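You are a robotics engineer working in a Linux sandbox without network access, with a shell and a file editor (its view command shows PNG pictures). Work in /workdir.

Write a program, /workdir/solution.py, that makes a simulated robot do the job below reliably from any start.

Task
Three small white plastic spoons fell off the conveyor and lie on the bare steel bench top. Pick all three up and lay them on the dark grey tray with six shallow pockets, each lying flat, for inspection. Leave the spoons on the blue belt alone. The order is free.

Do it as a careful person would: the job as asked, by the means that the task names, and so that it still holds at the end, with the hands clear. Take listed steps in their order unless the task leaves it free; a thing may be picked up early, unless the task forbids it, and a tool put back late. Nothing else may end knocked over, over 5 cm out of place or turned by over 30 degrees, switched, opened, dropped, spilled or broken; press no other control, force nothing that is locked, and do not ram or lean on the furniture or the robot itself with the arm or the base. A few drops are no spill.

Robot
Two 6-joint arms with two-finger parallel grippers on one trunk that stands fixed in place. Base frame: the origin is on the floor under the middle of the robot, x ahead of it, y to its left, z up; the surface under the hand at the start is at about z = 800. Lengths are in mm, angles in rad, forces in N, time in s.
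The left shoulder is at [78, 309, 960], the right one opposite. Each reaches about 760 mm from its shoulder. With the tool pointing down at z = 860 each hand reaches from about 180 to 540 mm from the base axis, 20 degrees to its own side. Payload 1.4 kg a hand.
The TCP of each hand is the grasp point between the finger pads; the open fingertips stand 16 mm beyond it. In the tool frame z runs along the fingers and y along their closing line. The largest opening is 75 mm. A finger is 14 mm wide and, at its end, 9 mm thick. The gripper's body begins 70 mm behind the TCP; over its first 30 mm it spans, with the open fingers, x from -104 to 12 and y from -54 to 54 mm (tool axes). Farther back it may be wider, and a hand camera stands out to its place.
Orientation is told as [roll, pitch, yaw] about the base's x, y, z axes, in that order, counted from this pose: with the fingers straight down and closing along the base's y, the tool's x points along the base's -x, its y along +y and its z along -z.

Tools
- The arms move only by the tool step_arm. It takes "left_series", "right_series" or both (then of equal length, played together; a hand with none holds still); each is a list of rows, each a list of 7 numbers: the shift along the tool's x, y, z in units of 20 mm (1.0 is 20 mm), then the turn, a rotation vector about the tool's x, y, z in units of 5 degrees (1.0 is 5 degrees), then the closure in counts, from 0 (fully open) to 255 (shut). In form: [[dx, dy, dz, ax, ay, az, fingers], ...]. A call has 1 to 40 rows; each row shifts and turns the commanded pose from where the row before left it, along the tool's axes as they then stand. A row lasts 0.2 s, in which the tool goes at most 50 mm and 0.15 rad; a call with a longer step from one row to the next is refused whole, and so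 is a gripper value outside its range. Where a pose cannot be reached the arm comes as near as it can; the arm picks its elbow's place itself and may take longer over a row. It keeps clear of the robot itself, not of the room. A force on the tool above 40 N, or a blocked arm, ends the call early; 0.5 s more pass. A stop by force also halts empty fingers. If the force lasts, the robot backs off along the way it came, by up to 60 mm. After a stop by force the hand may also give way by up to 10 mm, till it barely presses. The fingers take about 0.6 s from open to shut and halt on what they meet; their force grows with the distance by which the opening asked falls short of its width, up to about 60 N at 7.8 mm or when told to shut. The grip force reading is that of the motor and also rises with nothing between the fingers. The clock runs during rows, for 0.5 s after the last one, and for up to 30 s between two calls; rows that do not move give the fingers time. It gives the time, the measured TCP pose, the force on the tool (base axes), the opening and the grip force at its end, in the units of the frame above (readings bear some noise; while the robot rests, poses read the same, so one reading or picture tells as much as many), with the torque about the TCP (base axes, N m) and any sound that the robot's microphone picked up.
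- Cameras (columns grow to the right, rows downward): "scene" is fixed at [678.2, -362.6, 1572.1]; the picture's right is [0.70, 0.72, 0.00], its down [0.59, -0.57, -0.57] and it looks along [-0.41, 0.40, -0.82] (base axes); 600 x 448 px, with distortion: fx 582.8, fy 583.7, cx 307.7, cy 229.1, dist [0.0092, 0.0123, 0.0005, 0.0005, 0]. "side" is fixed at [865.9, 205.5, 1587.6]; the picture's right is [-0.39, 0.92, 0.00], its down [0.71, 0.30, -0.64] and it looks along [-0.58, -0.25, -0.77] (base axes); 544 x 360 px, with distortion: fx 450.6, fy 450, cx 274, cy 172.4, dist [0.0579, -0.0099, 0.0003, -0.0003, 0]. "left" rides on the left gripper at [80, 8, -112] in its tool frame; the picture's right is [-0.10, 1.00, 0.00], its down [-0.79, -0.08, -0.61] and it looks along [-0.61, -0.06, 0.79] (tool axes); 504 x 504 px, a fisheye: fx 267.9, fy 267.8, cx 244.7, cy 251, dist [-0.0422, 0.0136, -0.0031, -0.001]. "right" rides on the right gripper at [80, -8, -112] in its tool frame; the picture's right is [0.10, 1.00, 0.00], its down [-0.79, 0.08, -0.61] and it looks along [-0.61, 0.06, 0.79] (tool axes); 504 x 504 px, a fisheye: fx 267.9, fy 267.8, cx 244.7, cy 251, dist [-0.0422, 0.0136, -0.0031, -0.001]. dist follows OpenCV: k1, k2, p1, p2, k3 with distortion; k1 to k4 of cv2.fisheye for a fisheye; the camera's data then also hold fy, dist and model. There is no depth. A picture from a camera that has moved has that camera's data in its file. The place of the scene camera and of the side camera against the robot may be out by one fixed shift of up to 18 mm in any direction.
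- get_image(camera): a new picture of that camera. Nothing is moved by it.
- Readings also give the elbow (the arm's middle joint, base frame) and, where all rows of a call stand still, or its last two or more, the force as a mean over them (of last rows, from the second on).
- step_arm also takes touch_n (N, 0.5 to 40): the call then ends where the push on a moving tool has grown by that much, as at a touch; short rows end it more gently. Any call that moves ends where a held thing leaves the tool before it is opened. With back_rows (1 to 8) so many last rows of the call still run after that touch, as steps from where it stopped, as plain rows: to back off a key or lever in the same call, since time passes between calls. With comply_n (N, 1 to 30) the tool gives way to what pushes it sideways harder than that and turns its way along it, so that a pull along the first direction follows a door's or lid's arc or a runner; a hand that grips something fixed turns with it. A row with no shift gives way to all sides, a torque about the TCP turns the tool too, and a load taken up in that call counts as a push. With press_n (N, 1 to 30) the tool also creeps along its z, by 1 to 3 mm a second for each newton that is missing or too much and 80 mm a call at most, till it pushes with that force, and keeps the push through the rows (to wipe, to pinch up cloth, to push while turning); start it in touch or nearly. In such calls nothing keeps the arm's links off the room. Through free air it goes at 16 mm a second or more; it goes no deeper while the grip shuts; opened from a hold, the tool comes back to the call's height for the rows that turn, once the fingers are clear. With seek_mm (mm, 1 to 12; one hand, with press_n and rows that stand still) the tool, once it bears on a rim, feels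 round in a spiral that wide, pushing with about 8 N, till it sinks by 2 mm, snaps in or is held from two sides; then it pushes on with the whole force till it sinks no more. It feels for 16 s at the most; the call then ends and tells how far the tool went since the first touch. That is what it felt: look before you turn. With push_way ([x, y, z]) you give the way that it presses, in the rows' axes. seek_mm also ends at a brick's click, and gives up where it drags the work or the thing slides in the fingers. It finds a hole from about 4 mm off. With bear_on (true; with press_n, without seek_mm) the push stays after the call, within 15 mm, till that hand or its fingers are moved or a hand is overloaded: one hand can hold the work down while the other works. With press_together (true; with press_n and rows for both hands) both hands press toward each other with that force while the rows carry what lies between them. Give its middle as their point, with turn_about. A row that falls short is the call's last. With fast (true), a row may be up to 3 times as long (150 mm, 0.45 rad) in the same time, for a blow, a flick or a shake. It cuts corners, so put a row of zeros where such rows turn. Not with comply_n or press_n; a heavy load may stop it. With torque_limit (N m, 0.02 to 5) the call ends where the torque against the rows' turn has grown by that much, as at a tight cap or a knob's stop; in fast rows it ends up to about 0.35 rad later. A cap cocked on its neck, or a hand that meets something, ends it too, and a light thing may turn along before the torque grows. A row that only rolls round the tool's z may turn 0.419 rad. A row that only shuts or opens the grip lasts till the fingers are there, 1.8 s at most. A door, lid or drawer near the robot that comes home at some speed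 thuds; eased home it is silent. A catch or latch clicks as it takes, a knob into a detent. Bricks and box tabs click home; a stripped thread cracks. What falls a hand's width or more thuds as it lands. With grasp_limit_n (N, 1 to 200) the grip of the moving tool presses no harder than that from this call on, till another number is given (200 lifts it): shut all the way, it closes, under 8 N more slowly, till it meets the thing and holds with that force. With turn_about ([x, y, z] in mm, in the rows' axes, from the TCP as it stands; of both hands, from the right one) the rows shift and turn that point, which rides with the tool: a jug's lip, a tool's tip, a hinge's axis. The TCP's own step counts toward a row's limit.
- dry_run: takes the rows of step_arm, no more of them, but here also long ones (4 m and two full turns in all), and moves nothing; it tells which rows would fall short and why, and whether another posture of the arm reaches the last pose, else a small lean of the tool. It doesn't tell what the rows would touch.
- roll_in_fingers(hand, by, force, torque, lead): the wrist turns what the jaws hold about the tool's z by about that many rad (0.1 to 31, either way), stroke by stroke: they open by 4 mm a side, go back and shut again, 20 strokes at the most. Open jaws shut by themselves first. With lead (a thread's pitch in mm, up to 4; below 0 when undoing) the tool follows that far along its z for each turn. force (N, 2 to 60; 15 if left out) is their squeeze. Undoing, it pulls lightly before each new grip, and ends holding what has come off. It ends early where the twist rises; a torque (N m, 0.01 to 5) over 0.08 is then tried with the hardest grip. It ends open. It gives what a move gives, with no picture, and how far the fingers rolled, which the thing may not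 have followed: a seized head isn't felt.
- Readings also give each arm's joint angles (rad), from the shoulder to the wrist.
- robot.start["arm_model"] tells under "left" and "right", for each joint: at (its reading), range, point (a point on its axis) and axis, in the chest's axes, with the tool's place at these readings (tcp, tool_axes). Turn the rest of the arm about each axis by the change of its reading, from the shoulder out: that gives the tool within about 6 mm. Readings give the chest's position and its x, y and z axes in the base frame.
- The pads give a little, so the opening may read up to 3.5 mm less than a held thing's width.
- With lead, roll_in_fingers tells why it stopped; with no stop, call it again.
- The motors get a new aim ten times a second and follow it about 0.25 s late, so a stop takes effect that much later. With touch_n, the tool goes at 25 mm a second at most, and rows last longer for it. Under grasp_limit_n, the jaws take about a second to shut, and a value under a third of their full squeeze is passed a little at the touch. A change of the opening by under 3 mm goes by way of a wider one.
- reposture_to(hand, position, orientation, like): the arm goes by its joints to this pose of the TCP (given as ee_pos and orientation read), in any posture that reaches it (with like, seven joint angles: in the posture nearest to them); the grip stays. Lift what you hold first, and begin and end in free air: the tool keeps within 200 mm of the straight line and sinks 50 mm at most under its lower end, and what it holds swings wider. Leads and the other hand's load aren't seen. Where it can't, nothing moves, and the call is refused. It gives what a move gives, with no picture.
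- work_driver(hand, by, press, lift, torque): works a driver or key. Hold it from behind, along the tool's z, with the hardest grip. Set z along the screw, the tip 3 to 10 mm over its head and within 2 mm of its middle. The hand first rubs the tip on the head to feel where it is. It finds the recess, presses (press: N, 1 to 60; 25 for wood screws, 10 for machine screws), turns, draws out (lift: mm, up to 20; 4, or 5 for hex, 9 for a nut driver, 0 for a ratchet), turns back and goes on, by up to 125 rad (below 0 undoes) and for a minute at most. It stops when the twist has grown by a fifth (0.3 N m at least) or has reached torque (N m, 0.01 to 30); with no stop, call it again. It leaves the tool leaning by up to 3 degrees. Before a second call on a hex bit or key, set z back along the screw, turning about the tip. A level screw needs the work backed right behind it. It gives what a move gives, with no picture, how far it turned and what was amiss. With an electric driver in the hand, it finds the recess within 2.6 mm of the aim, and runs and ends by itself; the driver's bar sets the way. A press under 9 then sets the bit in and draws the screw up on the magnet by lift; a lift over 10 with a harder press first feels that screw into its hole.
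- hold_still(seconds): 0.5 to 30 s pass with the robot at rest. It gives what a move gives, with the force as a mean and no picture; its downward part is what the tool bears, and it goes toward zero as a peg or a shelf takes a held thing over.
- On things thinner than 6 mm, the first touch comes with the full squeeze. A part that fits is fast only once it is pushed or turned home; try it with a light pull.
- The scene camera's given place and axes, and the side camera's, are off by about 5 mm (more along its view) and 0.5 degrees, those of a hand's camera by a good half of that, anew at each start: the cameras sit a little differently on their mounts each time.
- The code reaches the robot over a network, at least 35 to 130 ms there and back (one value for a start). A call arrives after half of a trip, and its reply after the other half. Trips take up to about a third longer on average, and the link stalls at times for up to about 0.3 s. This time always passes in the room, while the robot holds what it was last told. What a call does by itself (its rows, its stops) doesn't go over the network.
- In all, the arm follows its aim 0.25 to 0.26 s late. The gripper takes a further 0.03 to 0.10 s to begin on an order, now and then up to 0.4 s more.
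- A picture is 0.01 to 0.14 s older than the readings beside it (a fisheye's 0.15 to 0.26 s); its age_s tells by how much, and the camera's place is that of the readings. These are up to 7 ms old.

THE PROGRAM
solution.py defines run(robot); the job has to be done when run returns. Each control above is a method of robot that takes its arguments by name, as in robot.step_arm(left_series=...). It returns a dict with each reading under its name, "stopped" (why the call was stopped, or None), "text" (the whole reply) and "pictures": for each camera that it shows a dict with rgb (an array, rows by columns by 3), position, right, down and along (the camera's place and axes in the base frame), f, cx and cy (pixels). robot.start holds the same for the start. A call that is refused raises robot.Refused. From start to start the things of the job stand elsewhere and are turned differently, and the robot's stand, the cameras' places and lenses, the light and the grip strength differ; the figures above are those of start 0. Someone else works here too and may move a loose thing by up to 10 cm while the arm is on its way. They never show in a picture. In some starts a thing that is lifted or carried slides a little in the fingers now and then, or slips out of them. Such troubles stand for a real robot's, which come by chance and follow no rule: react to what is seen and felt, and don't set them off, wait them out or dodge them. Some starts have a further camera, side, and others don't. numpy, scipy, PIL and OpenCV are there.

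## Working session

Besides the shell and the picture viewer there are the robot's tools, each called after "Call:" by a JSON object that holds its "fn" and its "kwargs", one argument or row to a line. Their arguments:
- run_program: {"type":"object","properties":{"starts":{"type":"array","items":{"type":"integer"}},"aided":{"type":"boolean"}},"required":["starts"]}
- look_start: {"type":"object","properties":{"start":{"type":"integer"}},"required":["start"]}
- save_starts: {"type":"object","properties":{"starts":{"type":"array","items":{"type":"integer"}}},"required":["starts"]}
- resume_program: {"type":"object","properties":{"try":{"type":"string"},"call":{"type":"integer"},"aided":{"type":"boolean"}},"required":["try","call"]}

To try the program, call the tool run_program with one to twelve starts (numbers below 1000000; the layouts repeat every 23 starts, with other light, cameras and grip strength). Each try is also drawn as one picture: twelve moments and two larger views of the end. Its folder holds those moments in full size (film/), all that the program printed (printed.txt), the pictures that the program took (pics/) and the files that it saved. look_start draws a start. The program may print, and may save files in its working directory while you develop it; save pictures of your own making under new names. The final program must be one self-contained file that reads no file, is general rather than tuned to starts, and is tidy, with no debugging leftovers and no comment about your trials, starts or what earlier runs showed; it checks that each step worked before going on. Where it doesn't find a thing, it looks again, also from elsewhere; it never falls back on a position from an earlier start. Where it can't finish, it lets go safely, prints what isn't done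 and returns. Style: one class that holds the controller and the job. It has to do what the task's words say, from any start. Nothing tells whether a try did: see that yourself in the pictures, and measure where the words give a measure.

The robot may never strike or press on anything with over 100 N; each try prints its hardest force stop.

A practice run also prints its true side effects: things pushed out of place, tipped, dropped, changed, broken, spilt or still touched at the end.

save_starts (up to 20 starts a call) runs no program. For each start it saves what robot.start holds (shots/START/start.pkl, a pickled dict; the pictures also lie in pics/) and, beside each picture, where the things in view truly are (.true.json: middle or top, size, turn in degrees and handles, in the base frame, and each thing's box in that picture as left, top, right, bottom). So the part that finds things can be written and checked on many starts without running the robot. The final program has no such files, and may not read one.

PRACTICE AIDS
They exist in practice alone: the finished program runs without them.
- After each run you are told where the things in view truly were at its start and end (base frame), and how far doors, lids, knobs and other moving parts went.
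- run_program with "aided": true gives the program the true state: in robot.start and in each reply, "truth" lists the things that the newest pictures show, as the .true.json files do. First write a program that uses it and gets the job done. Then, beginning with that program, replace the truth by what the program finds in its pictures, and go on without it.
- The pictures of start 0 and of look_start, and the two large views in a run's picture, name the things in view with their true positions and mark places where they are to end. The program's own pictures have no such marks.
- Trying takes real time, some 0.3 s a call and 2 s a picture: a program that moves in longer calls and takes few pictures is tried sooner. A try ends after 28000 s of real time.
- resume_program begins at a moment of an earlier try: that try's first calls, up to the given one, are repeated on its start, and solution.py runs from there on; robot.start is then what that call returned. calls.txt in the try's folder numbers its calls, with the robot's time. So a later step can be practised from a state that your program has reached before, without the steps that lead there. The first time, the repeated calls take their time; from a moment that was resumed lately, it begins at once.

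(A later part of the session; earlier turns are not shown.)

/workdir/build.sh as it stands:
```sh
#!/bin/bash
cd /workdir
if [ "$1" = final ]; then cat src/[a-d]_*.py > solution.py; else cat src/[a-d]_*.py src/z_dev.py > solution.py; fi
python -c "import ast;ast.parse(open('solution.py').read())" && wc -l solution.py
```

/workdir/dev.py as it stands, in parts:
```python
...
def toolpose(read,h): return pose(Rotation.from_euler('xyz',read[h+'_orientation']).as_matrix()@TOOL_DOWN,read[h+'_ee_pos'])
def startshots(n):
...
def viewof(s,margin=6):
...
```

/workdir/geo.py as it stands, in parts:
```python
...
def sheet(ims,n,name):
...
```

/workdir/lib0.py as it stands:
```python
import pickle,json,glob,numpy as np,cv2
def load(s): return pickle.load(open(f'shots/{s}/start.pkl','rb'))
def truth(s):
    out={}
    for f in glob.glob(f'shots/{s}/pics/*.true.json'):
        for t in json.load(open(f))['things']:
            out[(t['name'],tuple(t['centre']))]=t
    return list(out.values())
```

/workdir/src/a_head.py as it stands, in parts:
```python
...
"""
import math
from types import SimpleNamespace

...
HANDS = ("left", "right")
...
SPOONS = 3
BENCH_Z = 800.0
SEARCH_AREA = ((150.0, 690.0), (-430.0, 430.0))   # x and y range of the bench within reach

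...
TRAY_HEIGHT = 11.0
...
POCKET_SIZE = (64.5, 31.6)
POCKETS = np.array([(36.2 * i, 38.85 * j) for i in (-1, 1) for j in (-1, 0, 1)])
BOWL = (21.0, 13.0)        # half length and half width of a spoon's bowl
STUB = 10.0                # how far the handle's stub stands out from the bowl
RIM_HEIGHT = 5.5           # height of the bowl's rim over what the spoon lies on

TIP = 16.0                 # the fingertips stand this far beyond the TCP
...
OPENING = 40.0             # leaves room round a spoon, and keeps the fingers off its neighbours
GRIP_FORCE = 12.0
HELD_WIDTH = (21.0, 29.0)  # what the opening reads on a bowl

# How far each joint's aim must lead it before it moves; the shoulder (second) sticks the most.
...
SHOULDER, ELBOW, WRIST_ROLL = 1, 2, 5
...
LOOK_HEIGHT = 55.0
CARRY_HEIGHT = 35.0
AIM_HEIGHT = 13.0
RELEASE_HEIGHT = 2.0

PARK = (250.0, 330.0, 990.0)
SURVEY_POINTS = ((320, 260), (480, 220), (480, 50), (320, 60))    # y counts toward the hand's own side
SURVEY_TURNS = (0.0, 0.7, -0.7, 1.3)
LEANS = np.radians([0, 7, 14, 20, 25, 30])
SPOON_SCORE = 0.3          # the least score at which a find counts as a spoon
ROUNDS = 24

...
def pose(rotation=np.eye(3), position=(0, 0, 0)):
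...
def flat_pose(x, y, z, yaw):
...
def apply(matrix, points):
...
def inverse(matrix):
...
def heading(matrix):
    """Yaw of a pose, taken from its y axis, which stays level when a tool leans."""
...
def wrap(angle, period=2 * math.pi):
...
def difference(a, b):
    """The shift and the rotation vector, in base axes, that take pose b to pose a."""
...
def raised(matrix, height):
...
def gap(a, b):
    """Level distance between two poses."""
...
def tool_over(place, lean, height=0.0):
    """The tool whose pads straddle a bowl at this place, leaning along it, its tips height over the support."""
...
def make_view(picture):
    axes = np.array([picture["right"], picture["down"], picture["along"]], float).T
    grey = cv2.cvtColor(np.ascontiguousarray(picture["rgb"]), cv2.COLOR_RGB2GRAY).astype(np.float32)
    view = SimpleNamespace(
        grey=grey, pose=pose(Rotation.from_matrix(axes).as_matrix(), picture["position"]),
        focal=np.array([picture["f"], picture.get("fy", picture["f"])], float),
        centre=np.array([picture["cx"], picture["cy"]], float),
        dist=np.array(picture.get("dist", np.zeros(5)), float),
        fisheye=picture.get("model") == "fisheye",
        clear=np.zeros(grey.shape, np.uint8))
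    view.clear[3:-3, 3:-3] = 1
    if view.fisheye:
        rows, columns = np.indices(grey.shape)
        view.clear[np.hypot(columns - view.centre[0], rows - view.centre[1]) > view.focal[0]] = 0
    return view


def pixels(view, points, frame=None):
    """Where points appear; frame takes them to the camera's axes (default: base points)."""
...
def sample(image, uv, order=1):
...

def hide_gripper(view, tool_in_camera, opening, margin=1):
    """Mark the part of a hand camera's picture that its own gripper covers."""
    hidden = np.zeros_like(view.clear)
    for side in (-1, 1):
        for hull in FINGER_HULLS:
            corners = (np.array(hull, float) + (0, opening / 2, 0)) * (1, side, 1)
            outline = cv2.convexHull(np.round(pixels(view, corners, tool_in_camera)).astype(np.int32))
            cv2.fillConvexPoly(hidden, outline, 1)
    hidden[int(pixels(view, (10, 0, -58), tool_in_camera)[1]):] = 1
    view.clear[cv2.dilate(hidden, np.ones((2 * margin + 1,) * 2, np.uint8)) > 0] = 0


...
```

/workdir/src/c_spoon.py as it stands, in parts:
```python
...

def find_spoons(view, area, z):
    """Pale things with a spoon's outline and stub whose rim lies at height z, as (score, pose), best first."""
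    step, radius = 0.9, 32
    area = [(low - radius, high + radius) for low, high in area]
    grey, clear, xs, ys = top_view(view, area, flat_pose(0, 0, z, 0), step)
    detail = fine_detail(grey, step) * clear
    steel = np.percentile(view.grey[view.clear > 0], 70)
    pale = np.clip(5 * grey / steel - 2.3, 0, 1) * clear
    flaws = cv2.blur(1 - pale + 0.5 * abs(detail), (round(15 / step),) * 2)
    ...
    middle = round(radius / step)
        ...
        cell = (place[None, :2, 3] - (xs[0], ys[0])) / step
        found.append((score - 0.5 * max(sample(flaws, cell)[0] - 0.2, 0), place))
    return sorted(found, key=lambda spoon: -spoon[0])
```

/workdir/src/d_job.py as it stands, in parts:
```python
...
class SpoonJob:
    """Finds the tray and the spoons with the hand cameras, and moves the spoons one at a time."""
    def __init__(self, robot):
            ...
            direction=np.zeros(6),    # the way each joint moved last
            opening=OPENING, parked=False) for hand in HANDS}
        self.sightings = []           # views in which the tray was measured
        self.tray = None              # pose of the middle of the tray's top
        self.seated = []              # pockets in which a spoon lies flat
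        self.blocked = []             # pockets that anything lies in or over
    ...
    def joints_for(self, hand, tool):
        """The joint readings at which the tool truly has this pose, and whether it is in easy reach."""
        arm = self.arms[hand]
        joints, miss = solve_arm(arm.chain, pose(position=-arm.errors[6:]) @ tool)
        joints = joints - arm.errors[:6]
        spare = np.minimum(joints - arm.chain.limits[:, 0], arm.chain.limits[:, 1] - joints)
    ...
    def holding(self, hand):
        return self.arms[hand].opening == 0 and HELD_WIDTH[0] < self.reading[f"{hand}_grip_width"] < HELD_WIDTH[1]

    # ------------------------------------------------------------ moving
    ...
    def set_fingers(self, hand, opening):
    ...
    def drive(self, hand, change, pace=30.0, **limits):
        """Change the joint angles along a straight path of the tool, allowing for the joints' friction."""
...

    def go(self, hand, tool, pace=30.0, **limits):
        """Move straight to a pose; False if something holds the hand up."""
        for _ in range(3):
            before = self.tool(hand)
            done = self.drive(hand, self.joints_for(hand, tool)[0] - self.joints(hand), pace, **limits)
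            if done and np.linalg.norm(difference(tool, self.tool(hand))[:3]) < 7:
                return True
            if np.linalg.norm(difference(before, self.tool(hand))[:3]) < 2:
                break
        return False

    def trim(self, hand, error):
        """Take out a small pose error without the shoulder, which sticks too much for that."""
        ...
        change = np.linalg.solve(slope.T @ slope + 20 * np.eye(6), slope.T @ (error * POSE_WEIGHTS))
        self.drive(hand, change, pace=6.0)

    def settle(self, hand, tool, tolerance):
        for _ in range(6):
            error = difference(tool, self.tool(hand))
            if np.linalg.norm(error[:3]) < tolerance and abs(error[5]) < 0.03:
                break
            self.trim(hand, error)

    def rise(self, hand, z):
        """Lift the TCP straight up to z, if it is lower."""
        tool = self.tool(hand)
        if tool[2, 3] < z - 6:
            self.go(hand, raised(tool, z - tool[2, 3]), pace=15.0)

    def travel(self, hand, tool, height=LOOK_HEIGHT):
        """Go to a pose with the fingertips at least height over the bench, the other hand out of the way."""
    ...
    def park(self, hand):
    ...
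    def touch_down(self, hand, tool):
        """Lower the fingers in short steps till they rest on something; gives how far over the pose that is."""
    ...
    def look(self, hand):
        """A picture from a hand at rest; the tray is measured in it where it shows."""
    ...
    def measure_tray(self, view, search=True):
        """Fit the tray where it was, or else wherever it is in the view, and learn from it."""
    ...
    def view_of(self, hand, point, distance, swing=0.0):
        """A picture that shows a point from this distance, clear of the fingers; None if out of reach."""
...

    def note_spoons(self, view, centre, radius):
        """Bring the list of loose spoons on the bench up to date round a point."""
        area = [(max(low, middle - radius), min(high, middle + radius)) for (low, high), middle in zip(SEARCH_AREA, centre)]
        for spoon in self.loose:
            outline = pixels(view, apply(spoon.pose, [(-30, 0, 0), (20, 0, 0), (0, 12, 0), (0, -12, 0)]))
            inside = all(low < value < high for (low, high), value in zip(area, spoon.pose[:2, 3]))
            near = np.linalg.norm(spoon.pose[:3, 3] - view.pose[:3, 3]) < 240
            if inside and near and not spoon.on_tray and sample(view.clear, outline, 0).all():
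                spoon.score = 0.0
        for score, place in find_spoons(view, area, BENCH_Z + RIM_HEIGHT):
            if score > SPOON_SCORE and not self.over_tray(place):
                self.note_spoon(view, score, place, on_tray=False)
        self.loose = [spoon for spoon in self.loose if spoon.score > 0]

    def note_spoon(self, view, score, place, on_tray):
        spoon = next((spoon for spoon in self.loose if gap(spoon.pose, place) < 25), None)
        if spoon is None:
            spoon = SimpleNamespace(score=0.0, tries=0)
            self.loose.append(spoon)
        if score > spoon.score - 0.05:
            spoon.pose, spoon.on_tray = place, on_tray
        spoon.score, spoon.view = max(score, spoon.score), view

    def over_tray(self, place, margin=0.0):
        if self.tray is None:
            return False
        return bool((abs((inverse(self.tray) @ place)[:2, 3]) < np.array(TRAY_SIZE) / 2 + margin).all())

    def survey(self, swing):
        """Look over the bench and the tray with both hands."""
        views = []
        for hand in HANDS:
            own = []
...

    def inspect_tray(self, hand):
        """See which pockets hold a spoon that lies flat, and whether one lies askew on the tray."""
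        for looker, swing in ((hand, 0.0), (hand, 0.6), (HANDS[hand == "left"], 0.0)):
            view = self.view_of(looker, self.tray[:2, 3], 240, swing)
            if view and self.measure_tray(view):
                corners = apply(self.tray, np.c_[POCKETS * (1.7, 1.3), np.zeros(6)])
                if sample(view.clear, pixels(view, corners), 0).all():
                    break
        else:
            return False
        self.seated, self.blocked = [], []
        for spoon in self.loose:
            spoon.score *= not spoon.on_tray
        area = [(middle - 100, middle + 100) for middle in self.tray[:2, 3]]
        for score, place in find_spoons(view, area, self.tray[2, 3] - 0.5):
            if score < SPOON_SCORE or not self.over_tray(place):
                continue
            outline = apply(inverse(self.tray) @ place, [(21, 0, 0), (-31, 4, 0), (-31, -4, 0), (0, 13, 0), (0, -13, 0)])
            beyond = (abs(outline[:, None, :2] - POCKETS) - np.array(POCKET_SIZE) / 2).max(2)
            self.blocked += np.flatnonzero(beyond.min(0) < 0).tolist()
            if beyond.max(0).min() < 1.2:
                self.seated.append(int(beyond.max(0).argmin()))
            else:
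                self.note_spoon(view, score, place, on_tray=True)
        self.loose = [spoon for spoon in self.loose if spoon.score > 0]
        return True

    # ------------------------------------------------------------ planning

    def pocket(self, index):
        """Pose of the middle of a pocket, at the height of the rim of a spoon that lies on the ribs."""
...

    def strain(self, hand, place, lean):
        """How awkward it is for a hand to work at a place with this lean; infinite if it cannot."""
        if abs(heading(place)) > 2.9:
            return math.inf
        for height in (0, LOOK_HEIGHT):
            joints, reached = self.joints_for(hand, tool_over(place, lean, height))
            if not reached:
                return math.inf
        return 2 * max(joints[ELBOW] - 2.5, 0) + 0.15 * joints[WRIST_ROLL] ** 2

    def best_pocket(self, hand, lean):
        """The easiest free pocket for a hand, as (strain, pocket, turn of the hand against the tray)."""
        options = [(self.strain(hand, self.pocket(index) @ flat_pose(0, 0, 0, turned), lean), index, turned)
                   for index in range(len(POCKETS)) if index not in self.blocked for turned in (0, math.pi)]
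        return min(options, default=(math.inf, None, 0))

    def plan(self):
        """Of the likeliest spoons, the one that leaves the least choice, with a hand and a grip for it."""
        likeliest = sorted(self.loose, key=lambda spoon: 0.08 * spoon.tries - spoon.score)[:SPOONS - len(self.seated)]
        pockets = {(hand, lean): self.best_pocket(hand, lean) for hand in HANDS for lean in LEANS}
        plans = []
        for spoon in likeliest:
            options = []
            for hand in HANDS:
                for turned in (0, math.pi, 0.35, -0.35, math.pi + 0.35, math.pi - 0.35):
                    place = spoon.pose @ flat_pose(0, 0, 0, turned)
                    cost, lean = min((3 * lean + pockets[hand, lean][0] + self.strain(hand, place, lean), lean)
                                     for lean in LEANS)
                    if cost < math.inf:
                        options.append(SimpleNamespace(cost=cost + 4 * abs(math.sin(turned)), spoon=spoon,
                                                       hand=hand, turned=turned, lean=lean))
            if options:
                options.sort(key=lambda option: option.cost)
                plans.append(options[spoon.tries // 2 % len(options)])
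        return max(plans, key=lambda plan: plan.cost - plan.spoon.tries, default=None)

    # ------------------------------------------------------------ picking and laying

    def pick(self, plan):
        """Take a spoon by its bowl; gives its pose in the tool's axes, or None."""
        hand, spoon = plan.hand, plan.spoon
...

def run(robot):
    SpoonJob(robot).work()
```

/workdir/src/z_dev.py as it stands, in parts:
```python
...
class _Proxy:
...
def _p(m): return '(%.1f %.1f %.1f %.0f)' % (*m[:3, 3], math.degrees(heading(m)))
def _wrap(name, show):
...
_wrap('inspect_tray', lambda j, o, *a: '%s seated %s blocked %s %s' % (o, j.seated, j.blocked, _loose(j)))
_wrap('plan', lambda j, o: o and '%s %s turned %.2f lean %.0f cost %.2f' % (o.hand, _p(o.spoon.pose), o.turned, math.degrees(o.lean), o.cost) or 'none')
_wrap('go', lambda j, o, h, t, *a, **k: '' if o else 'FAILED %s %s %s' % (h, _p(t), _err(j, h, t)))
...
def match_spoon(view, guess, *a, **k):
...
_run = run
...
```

View /workdir/runs/007_start9/film.png

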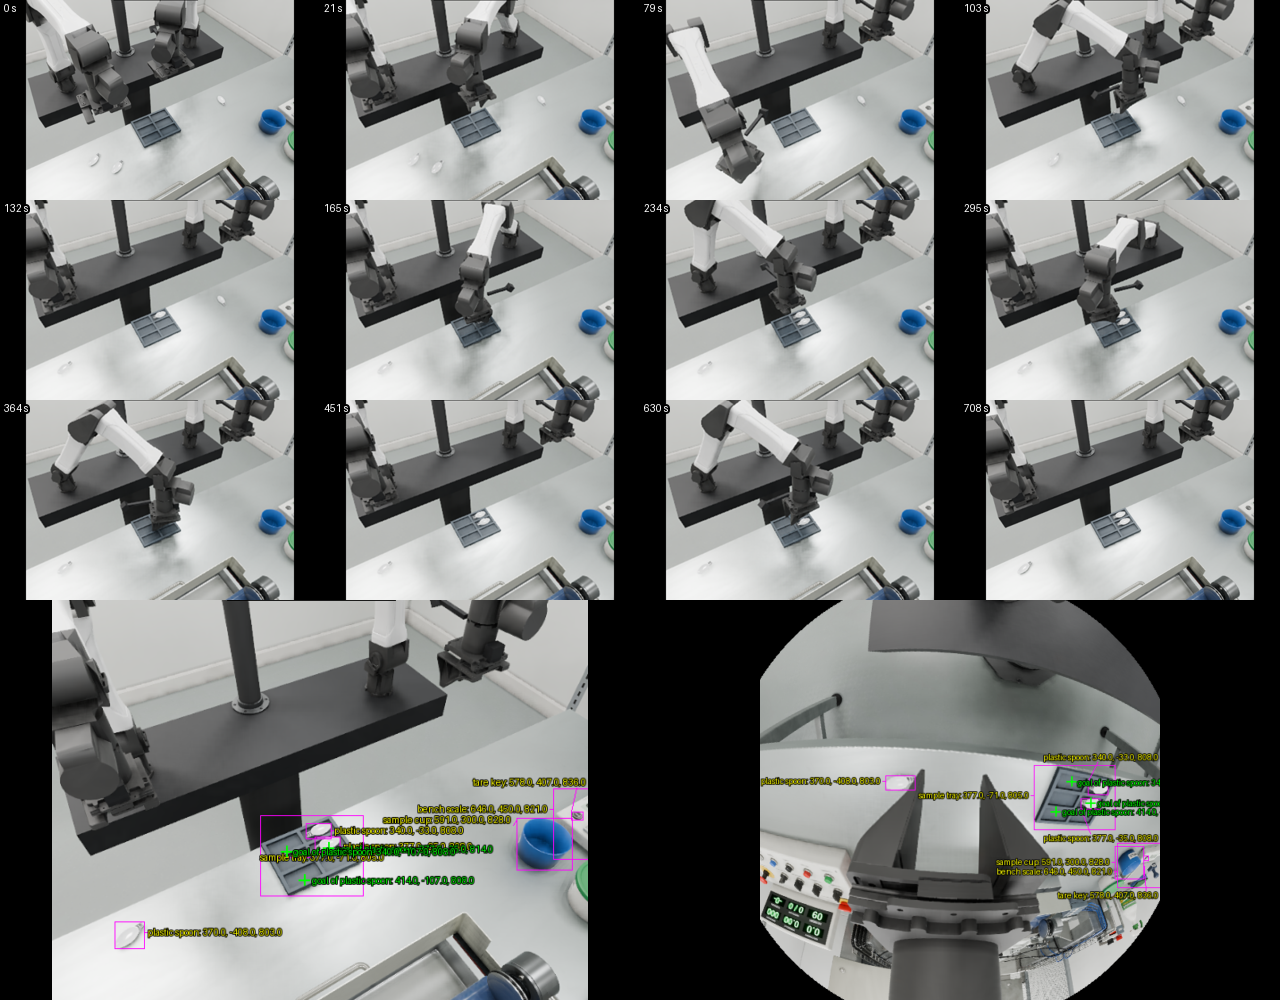

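```bash
cd /workdir; python -c "
import cv2,numpy as np
ims=[cv2.imread(f'runs/007_start9/pics/{n}.png') for n in ('079_right','123_left','118_left','071_right')]
import glob
ims+= [cv2.imread('shots/3/pics/000_'+c+'.png') for c in ('right',)]+[cv2.resize(cv2.imread('shots/3/pics/000_scene.png')[:,:448],(504,504))]
cv2.imwrite('v/a.png',np.vstack([np.hstack(ims[:3]),np.hstack(ims[3:])]))"; grep -c scorched layouts.txt; grep -E "scorched|dish" layouts.txt | sort | uniq -c
```

```text
5
      1      inspection dish [645.0, -425.0, 808.0] [135.0, 110.0, 16.0] -90.0 0
      2      inspection dish [645.0, -475.0, 808.0] [135.0, 110.0, 16.0] -90.0 0
      1      inspection dish [695.0, -375.0, 808.0] [135.0, 110.0, 16.0] -90.0 0
      1      scorched spoon [614.0, -456.0, 807.0] [52.0, 26.0, 6.0] 86.0 0
      2      scorched spoon [614.0, -506.0, 807.0] [52.0, 26.0, 6.0] 86.0 0
      1      scorched spoon [664.0, -406.0, 807.0] [52.0, 26.0, 6.0] 86.0 0
      1      scorched spoon [664.0, -456.0, 807.0] [52.0, 26.0, 6.0] 86.0 0[ WARN:0@0.023] global loadsave.cpp:275 findDecoder imread_('runs/007_start9/pics/079_right.png'): can't open/read file: check file path/integrity
[ WARN:0@0.039] global loadsave.cpp:275 findDecoder imread_('runs/007_start9/pics/118_left.png'): can't open/read file: check file path/integrity
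[ WARN:0@0.039] global loadsave.cpp:275 findDecoder imread_('runs/007_start9/pics/071_right.png'): can't open/read file: check file path/integrity
Traceback (most recent call last):
  File "<string>", line 6, in <module>
    cv2.imwrite('v/a.png',np.vstack([np.hstack(ims[:3]),np.hstack(ims[3:])]))
                                     ~~~~~~~~~^^^^^^^^^
ValueError: all the input arrays must have same number of dimensions, but the array at index 0 has 1 dimension(s) and the array at index 1 has 3 dimension(s)
```

View /workdir/v/a.png

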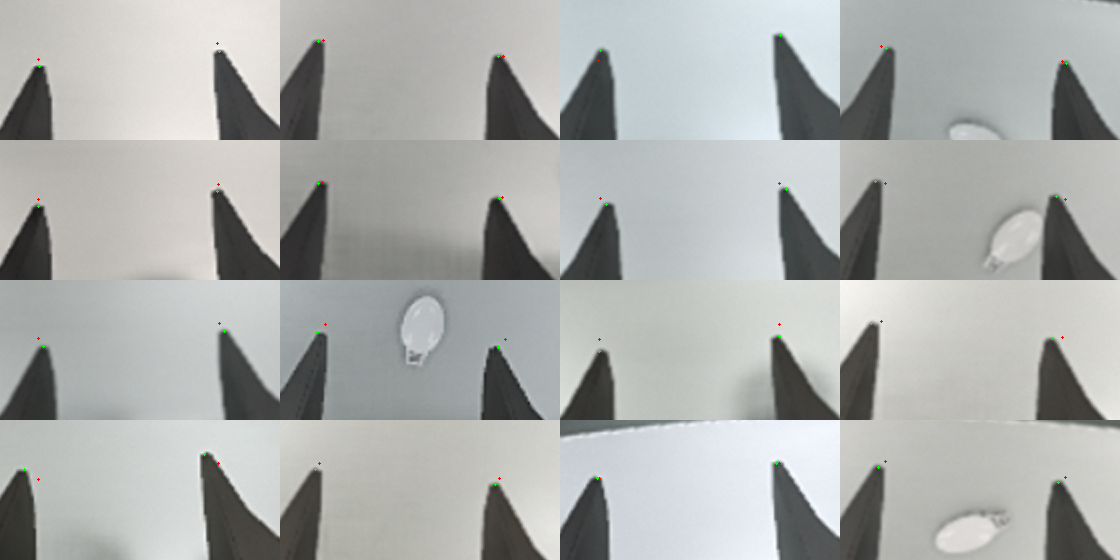

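```bash
cd /workdir; cat >> dev.py <<'EOF'
def logviews(run):
    """views of a job run, by call number, posed as the program had them"""
    L=pickle.load(open(run+'/log.pkl','rb')); out={}; last=L[0][1]
    for i,(t,o) in enumerate(L):
        if 'left_ee_pos' in o: last=o
        if t=='view':
            g=L[i-1][1]; p=g['pictures'][o['hand']]; v=make_view(p); v.rgb=p['rgb']
            hide_gripper(v,inverse(o['mount'])@inverse(v.pose)@toolpose(last,o['hand']),last[o['hand']+'_grip_width'],4)
            v.pose=o['pose']; v.hand=o['hand']; v.tooltrue=o['tool']; v.tray0=o['tray']; v.truth=g.get('truth'); v.read=last; v.n=o['n']; v.run=run
            out[o['n']]=v
    return out
EOF
cat > show.py <<'EOF'
exec(open('dev.py').read())
ims=[];cache={}
for a in sys.argv[1:]:
    r,ns=a.split(':'); V=logviews(glob.glob('runs/'+r)[0])
    for n in ns.split(','):
        k=min(V,key=lambda k:abs(k-int(n))); im=V[k].rgb[:400].copy(); cv2.putText(im,f'{r} {k}',(4,14),0,.5,(255,255,0)); ims.append(im)
sheet(ims,min(3,len(ims)),'v/a.png')
EOF
python show.py 007_start9:79,123,118
```

```text
(no output)
```

View /workdir/v/a.png

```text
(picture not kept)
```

```bash
cd /workdir; python - <<'EOF'
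exec(open('dev.py').read())
ims=[]
for n in range(23):
    for s in startshots(n):
        for t in s['truth']:
            if t['name']=='scorched spoon':
                v=viewof(s); uv=pixels(v,t['centre'])
                if sample(v.clear,uv[None],0)[0]:
                    x,y=np.round(uv).astype(int); ims.append(cv2.resize(cv2.getRectSubPix(s['pic']['rgb'],(100,80),(int(x),int(y))),None,fx=2.5,fy=2.5,interpolation=cv2.INTER_CUBIC))
sheet(ims[:6],6,'v/b.png')
EOF
```

```text
(no output)
```

View /workdir/v/b.png

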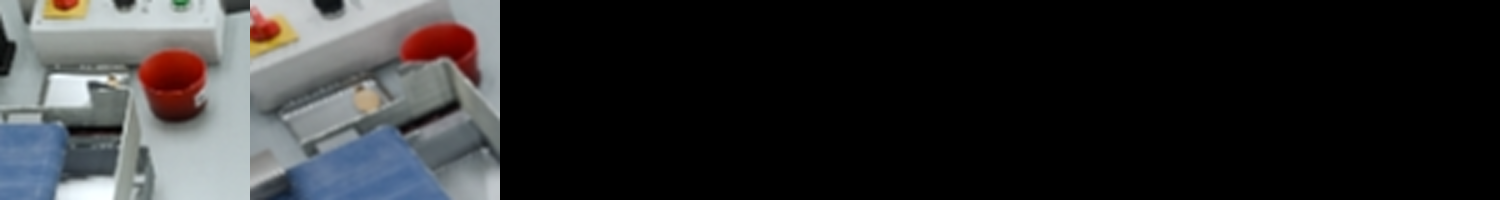

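```bash
cd /workdir; python - <<'EOF'
s=open('src/d_job.py').read()
def rep(a,b,new):
    global s
    i=s.index(a); j=s.index(b,i); s=s[:i]+new+s[j:]
rep('    def go(self','    def trim(','''    def go(self, hand, tool, pace=30.0, **limits):
        """Move straight to a pose; False if something holds the hand up or it loses its load."""
        for _ in range(3):
            before = self.tool(hand)
            done = self.drive(hand, self.joints_for(hand, tool)[0] - self.joints(hand), pace, **limits)
            if np.linalg.norm(difference(tool, self.tool(hand))[:3]) < 8:
                return True
            if not done and (not limits or np.linalg.norm(difference(before, self.tool(hand))[:3]) < 2):
                return False     # a guarded move that still gets on was only stopped by friction
        return done

''')
rep('    def settle(','    def rise(','''    def settle(self, hand, tool, tolerance):
        """Come down gently to a pose near the work and stand within tolerance of it."""
        if np.linalg.norm(difference(tool, self.tool(hand))[:3]) > 10:
            if not self.go(hand, raised(tool, 4), pace=5.0, touch_n=GUARD_FORCE):
                return False
        for _ in range(6):
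            error = difference(tool, self.tool(hand))
            if np.linalg.norm(error[:3]) < tolerance and abs(error[5]) < 0.03:
                break
            if not self.trim(hand, error):
                return False
        return True

''')
s=s.replace("        self.drive(hand, change, pace=6.0)\n","        return self.drive(hand, change, pace=6.0)\n")
rep('    def note_spoons(','    def over_tray(','''    def note_spoons(self, view, centre, radius):
        """Bring the list of loose spoons on the bench up to date round a point."""
        area = [(max(low, at - radius), min(high, at + radius)) for (low, high), at in zip(SEARCH_AREA, centre)]
        for spoon in self.loose:
            inside = all(low < at < high for (low, high), at in zip(area, spoon.pose[:2, 3]))
            near = np.linalg.norm(spoon.pose[:3, 3] - view.pose[:3, 3]) < 240
            if inside and near and not spoon.on_tray and in_sight(view, apply(spoon.pose, SPOON_OUTLINE)):
                spoon.score = 0.0
        for score, place in find_spoons(view, area, BENCH_Z + RIM_HEIGHT):
            if score > SPOON_SCORE and not self.over_tray(place):
                self.note_spoon(score, place, on_tray=False)
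        self.loose = [spoon for spoon in self.loose if spoon.score > 0]

    def note_spoon(self, score, place, on_tray):
        spoon = next((spoon for spoon in self.loose if gap(spoon.pose, place) < 24), None)
        if spoon is None:
            spoon = SimpleNamespace(score=0.0, tries=0)
            self.loose.append(spoon)
        if score > spoon.score - 0.05:
            spoon.pose, spoon.on_tray = place, on_tray
        spoon.score = max(score, spoon.score)

    def forget(self, spoon):
        self.loose = [other for other in self.loose if other is not spoon]

    def look_round(self, hand, point):
        """Search the bench from higher up, round a point where a spoon went missing."""
        view = self.view_of(hand, point, 280)
        if view:
            self.note_spoons(view, point, 160)

''')
rep('    def inspect_tray(','    # ------------------------------------------------------------ planning','''    def inspect_tray(self, hand):
        """See which pockets hold a spoon that lies flat, and whether one lies askew; False without a full view."""
        for looker, swing in ((hand, 0.0), (hand, 0.0), (hand, 0.6), (HANDS[hand == "left"], 0.0)):
            view = self.tray is not None and self.view_of(looker, self.tray[:2, 3], 240, swing)
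            if view and self.measure_tray(view) and in_sight(view, apply(self.tray, np.c_[POCKETS * (1.8, 1.3), [0] * 6])):
                break
        else:
            return False
        self.seated, self.blocked = [], []
        for spoon in self.loose:
            spoon.score *= not self.over_tray(spoon.pose)
        for score, place in find_spoons(view, [(at - 100, at + 100) for at in self.tray[:2, 3]], self.tray[2, 3] - 0.5):
            shade = sample(view.grey, pixels(view, apply(place, SPOON_OUTLINE[:3] / 2))).min()
            if score < SPOON_SCORE or not self.over_tray(place) or shade < (view.tray.dark + view.tray.bright) / 2:
                continue
            outline = apply(inverse(self.tray) @ place, SPOON_OUTLINE)
            beyond = (abs(outline[:, None, :2] - POCKETS) - np.array(POCKET_SIZE) / 2).max(2)
            self.blocked += np.flatnonzero(beyond.min(0) < 0).tolist()
            if beyond.max(0).min() < 1.2:
                self.seated.append(int(beyond.max(0).argmin()))
            else:
                self.note_spoon(*match_spoon(view, raised(place, 4), 5), on_tray=True)
        self.loose = [spoon for spoon in self.loose if spoon.score > 0]
        return True

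''')
rep('    def strain(','def run(','''    def strain(self, hand, place, lean):
        """How awkward it is for a hand to work at a place with this lean; infinite if it cannot."""
        for height in (0, LOOK_HEIGHT):
            joints, reached = self.joints_for(hand, tool_over(place, lean, height))
            if not reached:
                return math.inf
        return 2 * max(joints[ELBOW] - 2.5, 0) + 0.15 * joints[WRIST_ROLL] ** 2

    def best_pocket(self, hand, lean):
        """The easiest free pocket for a hand, as (strain, pocket, turn of the hand against the tray)."""
        options = []
        for index in set(range(len(POCKETS))) - set(self.blocked):
            for turned in (0, math.pi):
                hides_tray = POCKETS[index, 0] * math.cos(turned) < 0
                strain = self.strain(hand, self.pocket(index) @ flat_pose(0, 0, 0, turned), lean)
                options.append((strain + 0.15 * hides_tray, index, turned))
        return min(options, default=(math.inf, None, 0))

    def crowded(self, spoon, place, opening):
        """Whether a finger that comes down at this place would land on the tray's edge or on another spoon."""
        feet = [place @ flat_pose(x, side * (opening / 2 + y), 0, 0) for side in (-1, 1) for x in (-8, 8) for y in (0, 9)]
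        if not spoon.on_tray and any(self.over_tray(foot, 1.5) for foot in feet):
            return True
        return any(np.linalg.norm((inverse(other.pose) @ foot)[:2, 3] / (BOWL[0] + 6, BOWL[1] + 2)) < 1
                   for other in self.loose if other is not spoon for foot in feet)

    def grips(self, spoon, pockets):
        """The ways to take a spoon, best first.  One taken by its ends, or out of reach of the pockets, is relayed."""
        grips = []
        for skew, opening, extra in GRIPS:
            if grips and not spoon.tries and grips[0].cost < extra:
                break
            for hand, turned in itertools.product(HANDS, (skew, skew + math.pi)):
                place = spoon.pose @ flat_pose(0, 0, 0, turned)
                if opening > OPENING:
                    place = spoon.pose @ flat_pose(-STUB / 2, 0, 0, turned)
                if self.crowded(spoon, place, opening):
                    continue
                onward = {lean: pockets[hand, lean] if opening <= OPENING else math.inf for lean in LEANS}
                cost, lean = min((3 * lean + min(onward[lean], RELAY_COST) + self.strain(hand, place, lean), lean)
                                 for lean in LEANS)
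                if cost < math.inf:
                    grips.append(SimpleNamespace(
                        cost=cost + extra, spoon=spoon, hand=hand, lean=lean, opening=opening,
                        offset=inverse(spoon.pose) @ place, relay=onward[lean] > RELAY_COST))
            grips.sort(key=lambda grip: grip.cost)
        return grips

    def plan(self, surveys):
        """A grip on that one of the likeliest spoons which leaves the least choice; None if none is worth a try."""
        worth = [spoon for spoon in self.loose if spoon.tries < surveys - 1 + 12 * (spoon.score - SURE_SCORE)]
        pockets = {(hand, lean): self.best_pocket(hand, lean)[0] for hand in HANDS for lean in LEANS}
        choices = []
        for spoon in sorted(worth, key=lambda spoon: 0.05 * spoon.tries - spoon.score):
            grips = len(choices) < SPOONS - len(self.seated) and self.grips(spoon, pockets)
            if grips:
                choices.append(grips[spoon.tries // 2 % len(grips)])
        return max(choices, key=lambda grip: min(grip.cost, 2.5) - 3 * grip.spoon.tries, default=None)

    def free_spot(self, hand, lean):
        """A clear place in the middle of the bench, within reach of both hands."""
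        for x, y in sorted(RELAY_SPOTS, key=lambda spot: math.dist(spot, RELAY_SPOTS[0])):
            place = flat_pose(x, y, BENCH_Z + RIM_HEIGHT, 0)
            if (not self.over_tray(place, 50) and all(gap(place, spoon.pose) > 75 for spoon in self.loose)
                    and self.strain(hand, place, lean) < math.inf):
                return place
        return None

    # ------------------------------------------------------------ picking and laying

    def find_again(self, hand, spoon, reach):
        """Measure a spoon that lies just under the fingers; False if it is not there."""
        score, place = match_spoon(self.look(hand), spoon.pose, reach, reach / 25)
        if score > SPOON_SCORE:
            spoon.pose = place
        return score > SPOON_SCORE

    def straddle(self, grip):
        """Set the open fingers down on either side of the spoon, checking it at each height."""
        hand, spoon = grip.hand, grip.spoon

        def aim(height):
            return tool_over(spoon.pose @ grip.offset, grip.lean, height)

        planned = spoon.pose
        spoon.tries += 1
        if self.arms[hand].opening != grip.opening:
            self.set_fingers(hand, grip.opening)
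        if not self.travel(hand, aim(LOOK_HEIGHT)):
            return False
        if not spoon.on_tray:
            self.note_spoons(self.look(hand), spoon.pose[:2, 3], 50)
            if spoon.score == 0 or abs(wrap(heading(spoon.pose) - heading(planned))) > 0.4:
                return False
        for _ in range(3):
            if not (self.settle(hand, aim(AIM_HEIGHT), 1.5) and self.find_again(hand, spoon, 9)):
                return False
            if gap(aim(0), self.tool(hand)) < 3.5:
                break
        else:
            return False
        if self.touch_down(hand, aim(0)) > 4.5 or not self.find_again(hand, spoon, 6):
            return False
        return gap(aim(0), self.tool(hand)) < 5

    def pick(self, grip):
        """Take a spoon; gives its pose in the tool's axes, or None."""
        hand, spoon = grip.hand, grip.spoon
        if not self.straddle(grip):
            return None
        self.set_fingers(hand, 0)
        self.arms[hand].width = 2 * BOWL[1] if grip.opening <= OPENING else 2 * BOWL[0] + STUB
        if not self.holding(hand):
            self.set_fingers(hand, grip.opening)
            return None
        self.forget(spoon)
        tool = self.tool(hand)
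        centred = apply(tool, (inverse(tool) @ spoon.pose)[:3, 3] * (1, 0, 1))
        return inverse(tool) @ flat_pose(*centred, heading(tool) + math.pi * (grip.offset[0, 0] < 0))

    def put_down(self, hand, place, lean):
        """Set the held spoon down on the bench and let go."""
        if self.travel(hand, tool_over(place, lean, CARRY_HEIGHT), CARRY_HEIGHT) and self.holding(hand):
            if self.settle(hand, tool_over(place, lean, AIM_HEIGHT), 2.0):
                self.touch_down(hand, tool_over(place, lean))
        self.set_fingers(hand, self.arms[hand].width + 12)

    def lay(self, hand, lean, held):
        """Carry the held spoon to a free pocket and let it go just over the ribs; False if that did not work."""
        chosen_at, low = None, False

        def aim(height):
            place = self.pocket(index) @ flat_pose(0, 0, height, turned + math.pi * (held[0, 0] > 0))
            return place @ flat_pose(STUB / 2, 0, 0, 0)

        for _ in range(10):
            if chosen_at is None or gap(chosen_at, self.tray) > 10:
                strain, index, turned = self.best_pocket(hand, lean)
                if strain == math.inf:
                    return False
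                chosen_at, low = self.tray, False
                moved = self.travel(hand, aim(CARRY_HEIGHT - TRAY_HEIGHT) @ inverse(held), CARRY_HEIGHT)
            else:
                moved, low = self.settle(hand, aim(RELEASE_HEIGHT) @ inverse(held), 0.9), True
            view = self.look(hand)
            if not self.holding(hand):
                return False
            score, place = match_spoon(view, self.tool(hand) @ held, 8, 0.3)
            if score > SURE_SCORE:
                held = inverse(self.tool(hand)) @ place
            if not self.measure_tray(view):
                view, chosen_at = self.view_of(hand, self.tray[:2, 3], 260), None
                if not (view and self.measure_tray(view)):
                    return False
                continue
            miss = inverse(aim(RELEASE_HEIGHT)) @ self.tool(hand) @ held
            if low and (abs(miss[:3, 3]) < RELEASE_TOLERANCE).all() and abs(heading(miss)) < 0.07:
                self.set_fingers(hand, OPENING)
                return True
            if not moved:
                chosen_at = None
        return False

    def transfer(self, grip):
        """Move one spoon on its way, and look at what has come of it."""
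        hand, source = grip.hand, grip.spoon.pose
        held = self.pick(grip)
        if held is None:
            self.look_round(hand, source[:2, 3])
            if not grip.spoon.on_tray:
                return
        elif grip.relay or not self.lay(hand, grip.lean, held):
            if self.holding(hand):
                spot = self.free_spot(hand, grip.lean)
                self.put_down(hand, grip.spoon.pose @ grip.offset if spot is None else spot, grip.lean)
            point = self.tool(hand)[:2, 3]
            self.rise(hand, BENCH_Z + TIP + LOOK_HEIGHT)
            self.set_fingers(hand, OPENING)
            self.look_round(hand, point)
        self.checked = self.inspect_tray(hand)

    def finished(self):
        return self.checked and len(self.seated) >= SPOONS

    def work(self):
        surveys = 0
        for _ in range(ROUNDS):
            if self.finished():
                return
            grip = self.plan(surveys) if self.checked else None
            if grip:
                self.transfer(grip)
            elif surveys < len(SURVEY_TURNS):
                self.survey(SURVEY_TURNS[surveys])
                self.checked = self.inspect_tray(HANDS[-1])
                surveys += 1
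            else:
                return

    def run(self):
        try:
            self.work()
        except self.robot.Refused as refusal:
            print(f"The robot refused a move: {refusal}")
        for hand in HANDS:
            if self.holding(hand):
                self.touch_down(hand, raised(self.tool(hand), BENCH_Z + TIP - self.tool(hand)[2, 3]))
                self.set_fingers(hand, self.arms[hand].width + 12)
            self.park(hand)
        if self.finished():
            print("Done: all three spoons lie flat in pockets of the tray.")
        elif self.tray is None:
            print("Not done: the tray was not found.")
        else:
            print(f"Not done: only {len(self.seated)} of {SPOONS} spoons were seen lying flat in pockets of the tray.")


''')
s=s.replace("SpoonJob(robot).work()","SpoonJob(robot).run()")
s=s.replace("opening=OPENING, parked=False)","opening=OPENING, width=0.0, parked=False)")
s=s.replace("""        return self.arms[hand].opening == 0 and HELD_WIDTH[0] < self.reading[f"{hand}_grip_width"] < HELD_WIDTH[1]
""","""        arm = self.arms[hand]
        return arm.opening == 0 and -5 < self.reading[f"{hand}_grip_width"] - arm.width < 3
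""")
s=s.replace("""        self.seated = []  ""","""        self.checked = False          # whether the next two lists tell how the tray stands now
        self.seated = []  """)
open('src/d_job.py','w').write(s)

s=open('src/a_head.py').read()
s=s.replace("import math\n","import itertools\nimport math\n")
s=s.replace("(-430.0, 430.0))","(-460.0, 460.0))")
s=s.replace("HELD_WIDTH = (21.0, 29.0)  # what the opening reads on a bowl\n","GUARD_FORCE = 24.0         # ends a descent; the joints' friction alone can read nearly as much\n")
s=s.replace("RIM_HEIGHT = 5.5 ","SPOON_OUTLINE = np.array([(21, 0, 0), (0, 13, 0), (0, -13, 0), (-31, 4, 0), (-31, -4, 0)], float)\nRIM_HEIGHT = 5.5 ")
s=s.replace("RELEASE_HEIGHT = 2.0\n","RELEASE_HEIGHT = 2.0\nRELEASE_TOLERANCE = (2.5, 1.3, 1.5)     # along the pocket, across it, and in height\n")
s=s.replace("""SPOON_SCORE = 0.3          # the least score at which a find counts as a spoon
""","""# Ways to grip: the fingers' turn against the spoon, their opening, and what that way costs in a plan.
GRIPS = ((0.0, OPENING, 0.0), (0.0, 33.0, 1.0), (0.35, OPENING, 1.5), (-0.35, OPENING, 1.5), (math.pi / 2, 66.0, 2.0))
RELAY_COST = 4.0
RELAY_SPOTS = [(x, y) for x in (370, 430) for y in (0, 40, -40, 80, -80, 120, -120, 160, -160, 200, -200)]
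SPOON_SCORE = 0.28         # the least score at which a find may be a spoon
SURE_SCORE = 0.36          # clutter stays under this
""")
s=s.replace('''def hide_gripper(''','''def in_sight(view, points):
    return bool(sample(view.clear, pixels(view, points), 0).all())


def hide_gripper(''')
s=s.replace("""        grey=grey, pose=""","""        rgb=picture["rgb"], grey=grey, pose=""")
open('src/a_head.py','w').write(s)
s=open('src/c_spoon.py').read()
s=s.replace("""        found.append((score - 0.5 * max(sample(flaws, cell)[0] - 0.2, 0), place))
""","""        if is_white(view, place):
            found.append((score - 0.5 * max(sample(flaws, cell)[0] - 0.2, 0), place))
""")
s=s.replace('''def find_spoons(''','''def is_white(view, place):
    """Whether a bowl has no colour but the cast that the steel has in this picture."""
    steel = np.median(view.rgb[(view.clear > 0) & (view.grey > np.median(view.grey))], axis=0)
    bowl = cv2.getRectSubPix(np.ascontiguousarray(view.rgb), (5, 5), pixels(view, place[:3, 3]).tolist())
    share = (bowl.mean((0, 1)) + 1) / (steel + 1)
    return share.max() < 1.25 * share.min()


def find_spoons(''')
open('src/c_spoon.py','w').write(s)
s=open('src/z_dev.py').read()
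s=s.replace("""_wrap('plan', lambda j, o: o and '%s %s turned %.2f lean %.0f cost %.2f' % (o.hand, _p(o.spoon.pose), o.turned, math.degrees(o.lean), o.cost) or 'none')""",
"""_wrap('plan', lambda j, o, *a: o and '%s %s turned %.0f lean %.0f open %.0f cost %.2f%s' % (o.hand, _p(o.spoon.pose), math.degrees(heading(o.offset)), math.degrees(o.lean), o.opening, o.cost, ' RELAY' * bool(o.relay)) or 'none')""")
s=s.replace("def run(robot):\n    try: _run(_Proxy(robot))\n    finally: pickle.dump(_LOG, open('log.pkl', 'wb'))\n",
'''def run(robot):
    import io, contextlib, traceback
    out = io.StringIO()
    try:
        with contextlib.redirect_stdout(out): _run(_Proxy(robot))
    finally:
        pickle.dump(_LOG, open('log.pkl', 'wb')); open('trace.txt', 'w').write(out.getvalue()); print(out.getvalue().strip().split('\\n')[-1])
''')
open('src/z_dev.py','w').write(s)
EOF
./build.sh; cat > tr.sh <<'EOF'
#!/bin/bash
# brief trace of runs
for d in "$@"; do echo "== $d"; grep -E "plan |STOP|SOUND|FAILED|pick none|lay False|inspect_tray|tray (left|right) none|one:|survey" runs/$d/trace.txt | sed -E 's/ cpu[0-9.]+//; s/ 805.5//g; s/; the commanded pose.*//' | cut -c1-${W:-170}; done
EOF
chmod +x tr.sh
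```

```text
1086 solution.py
```

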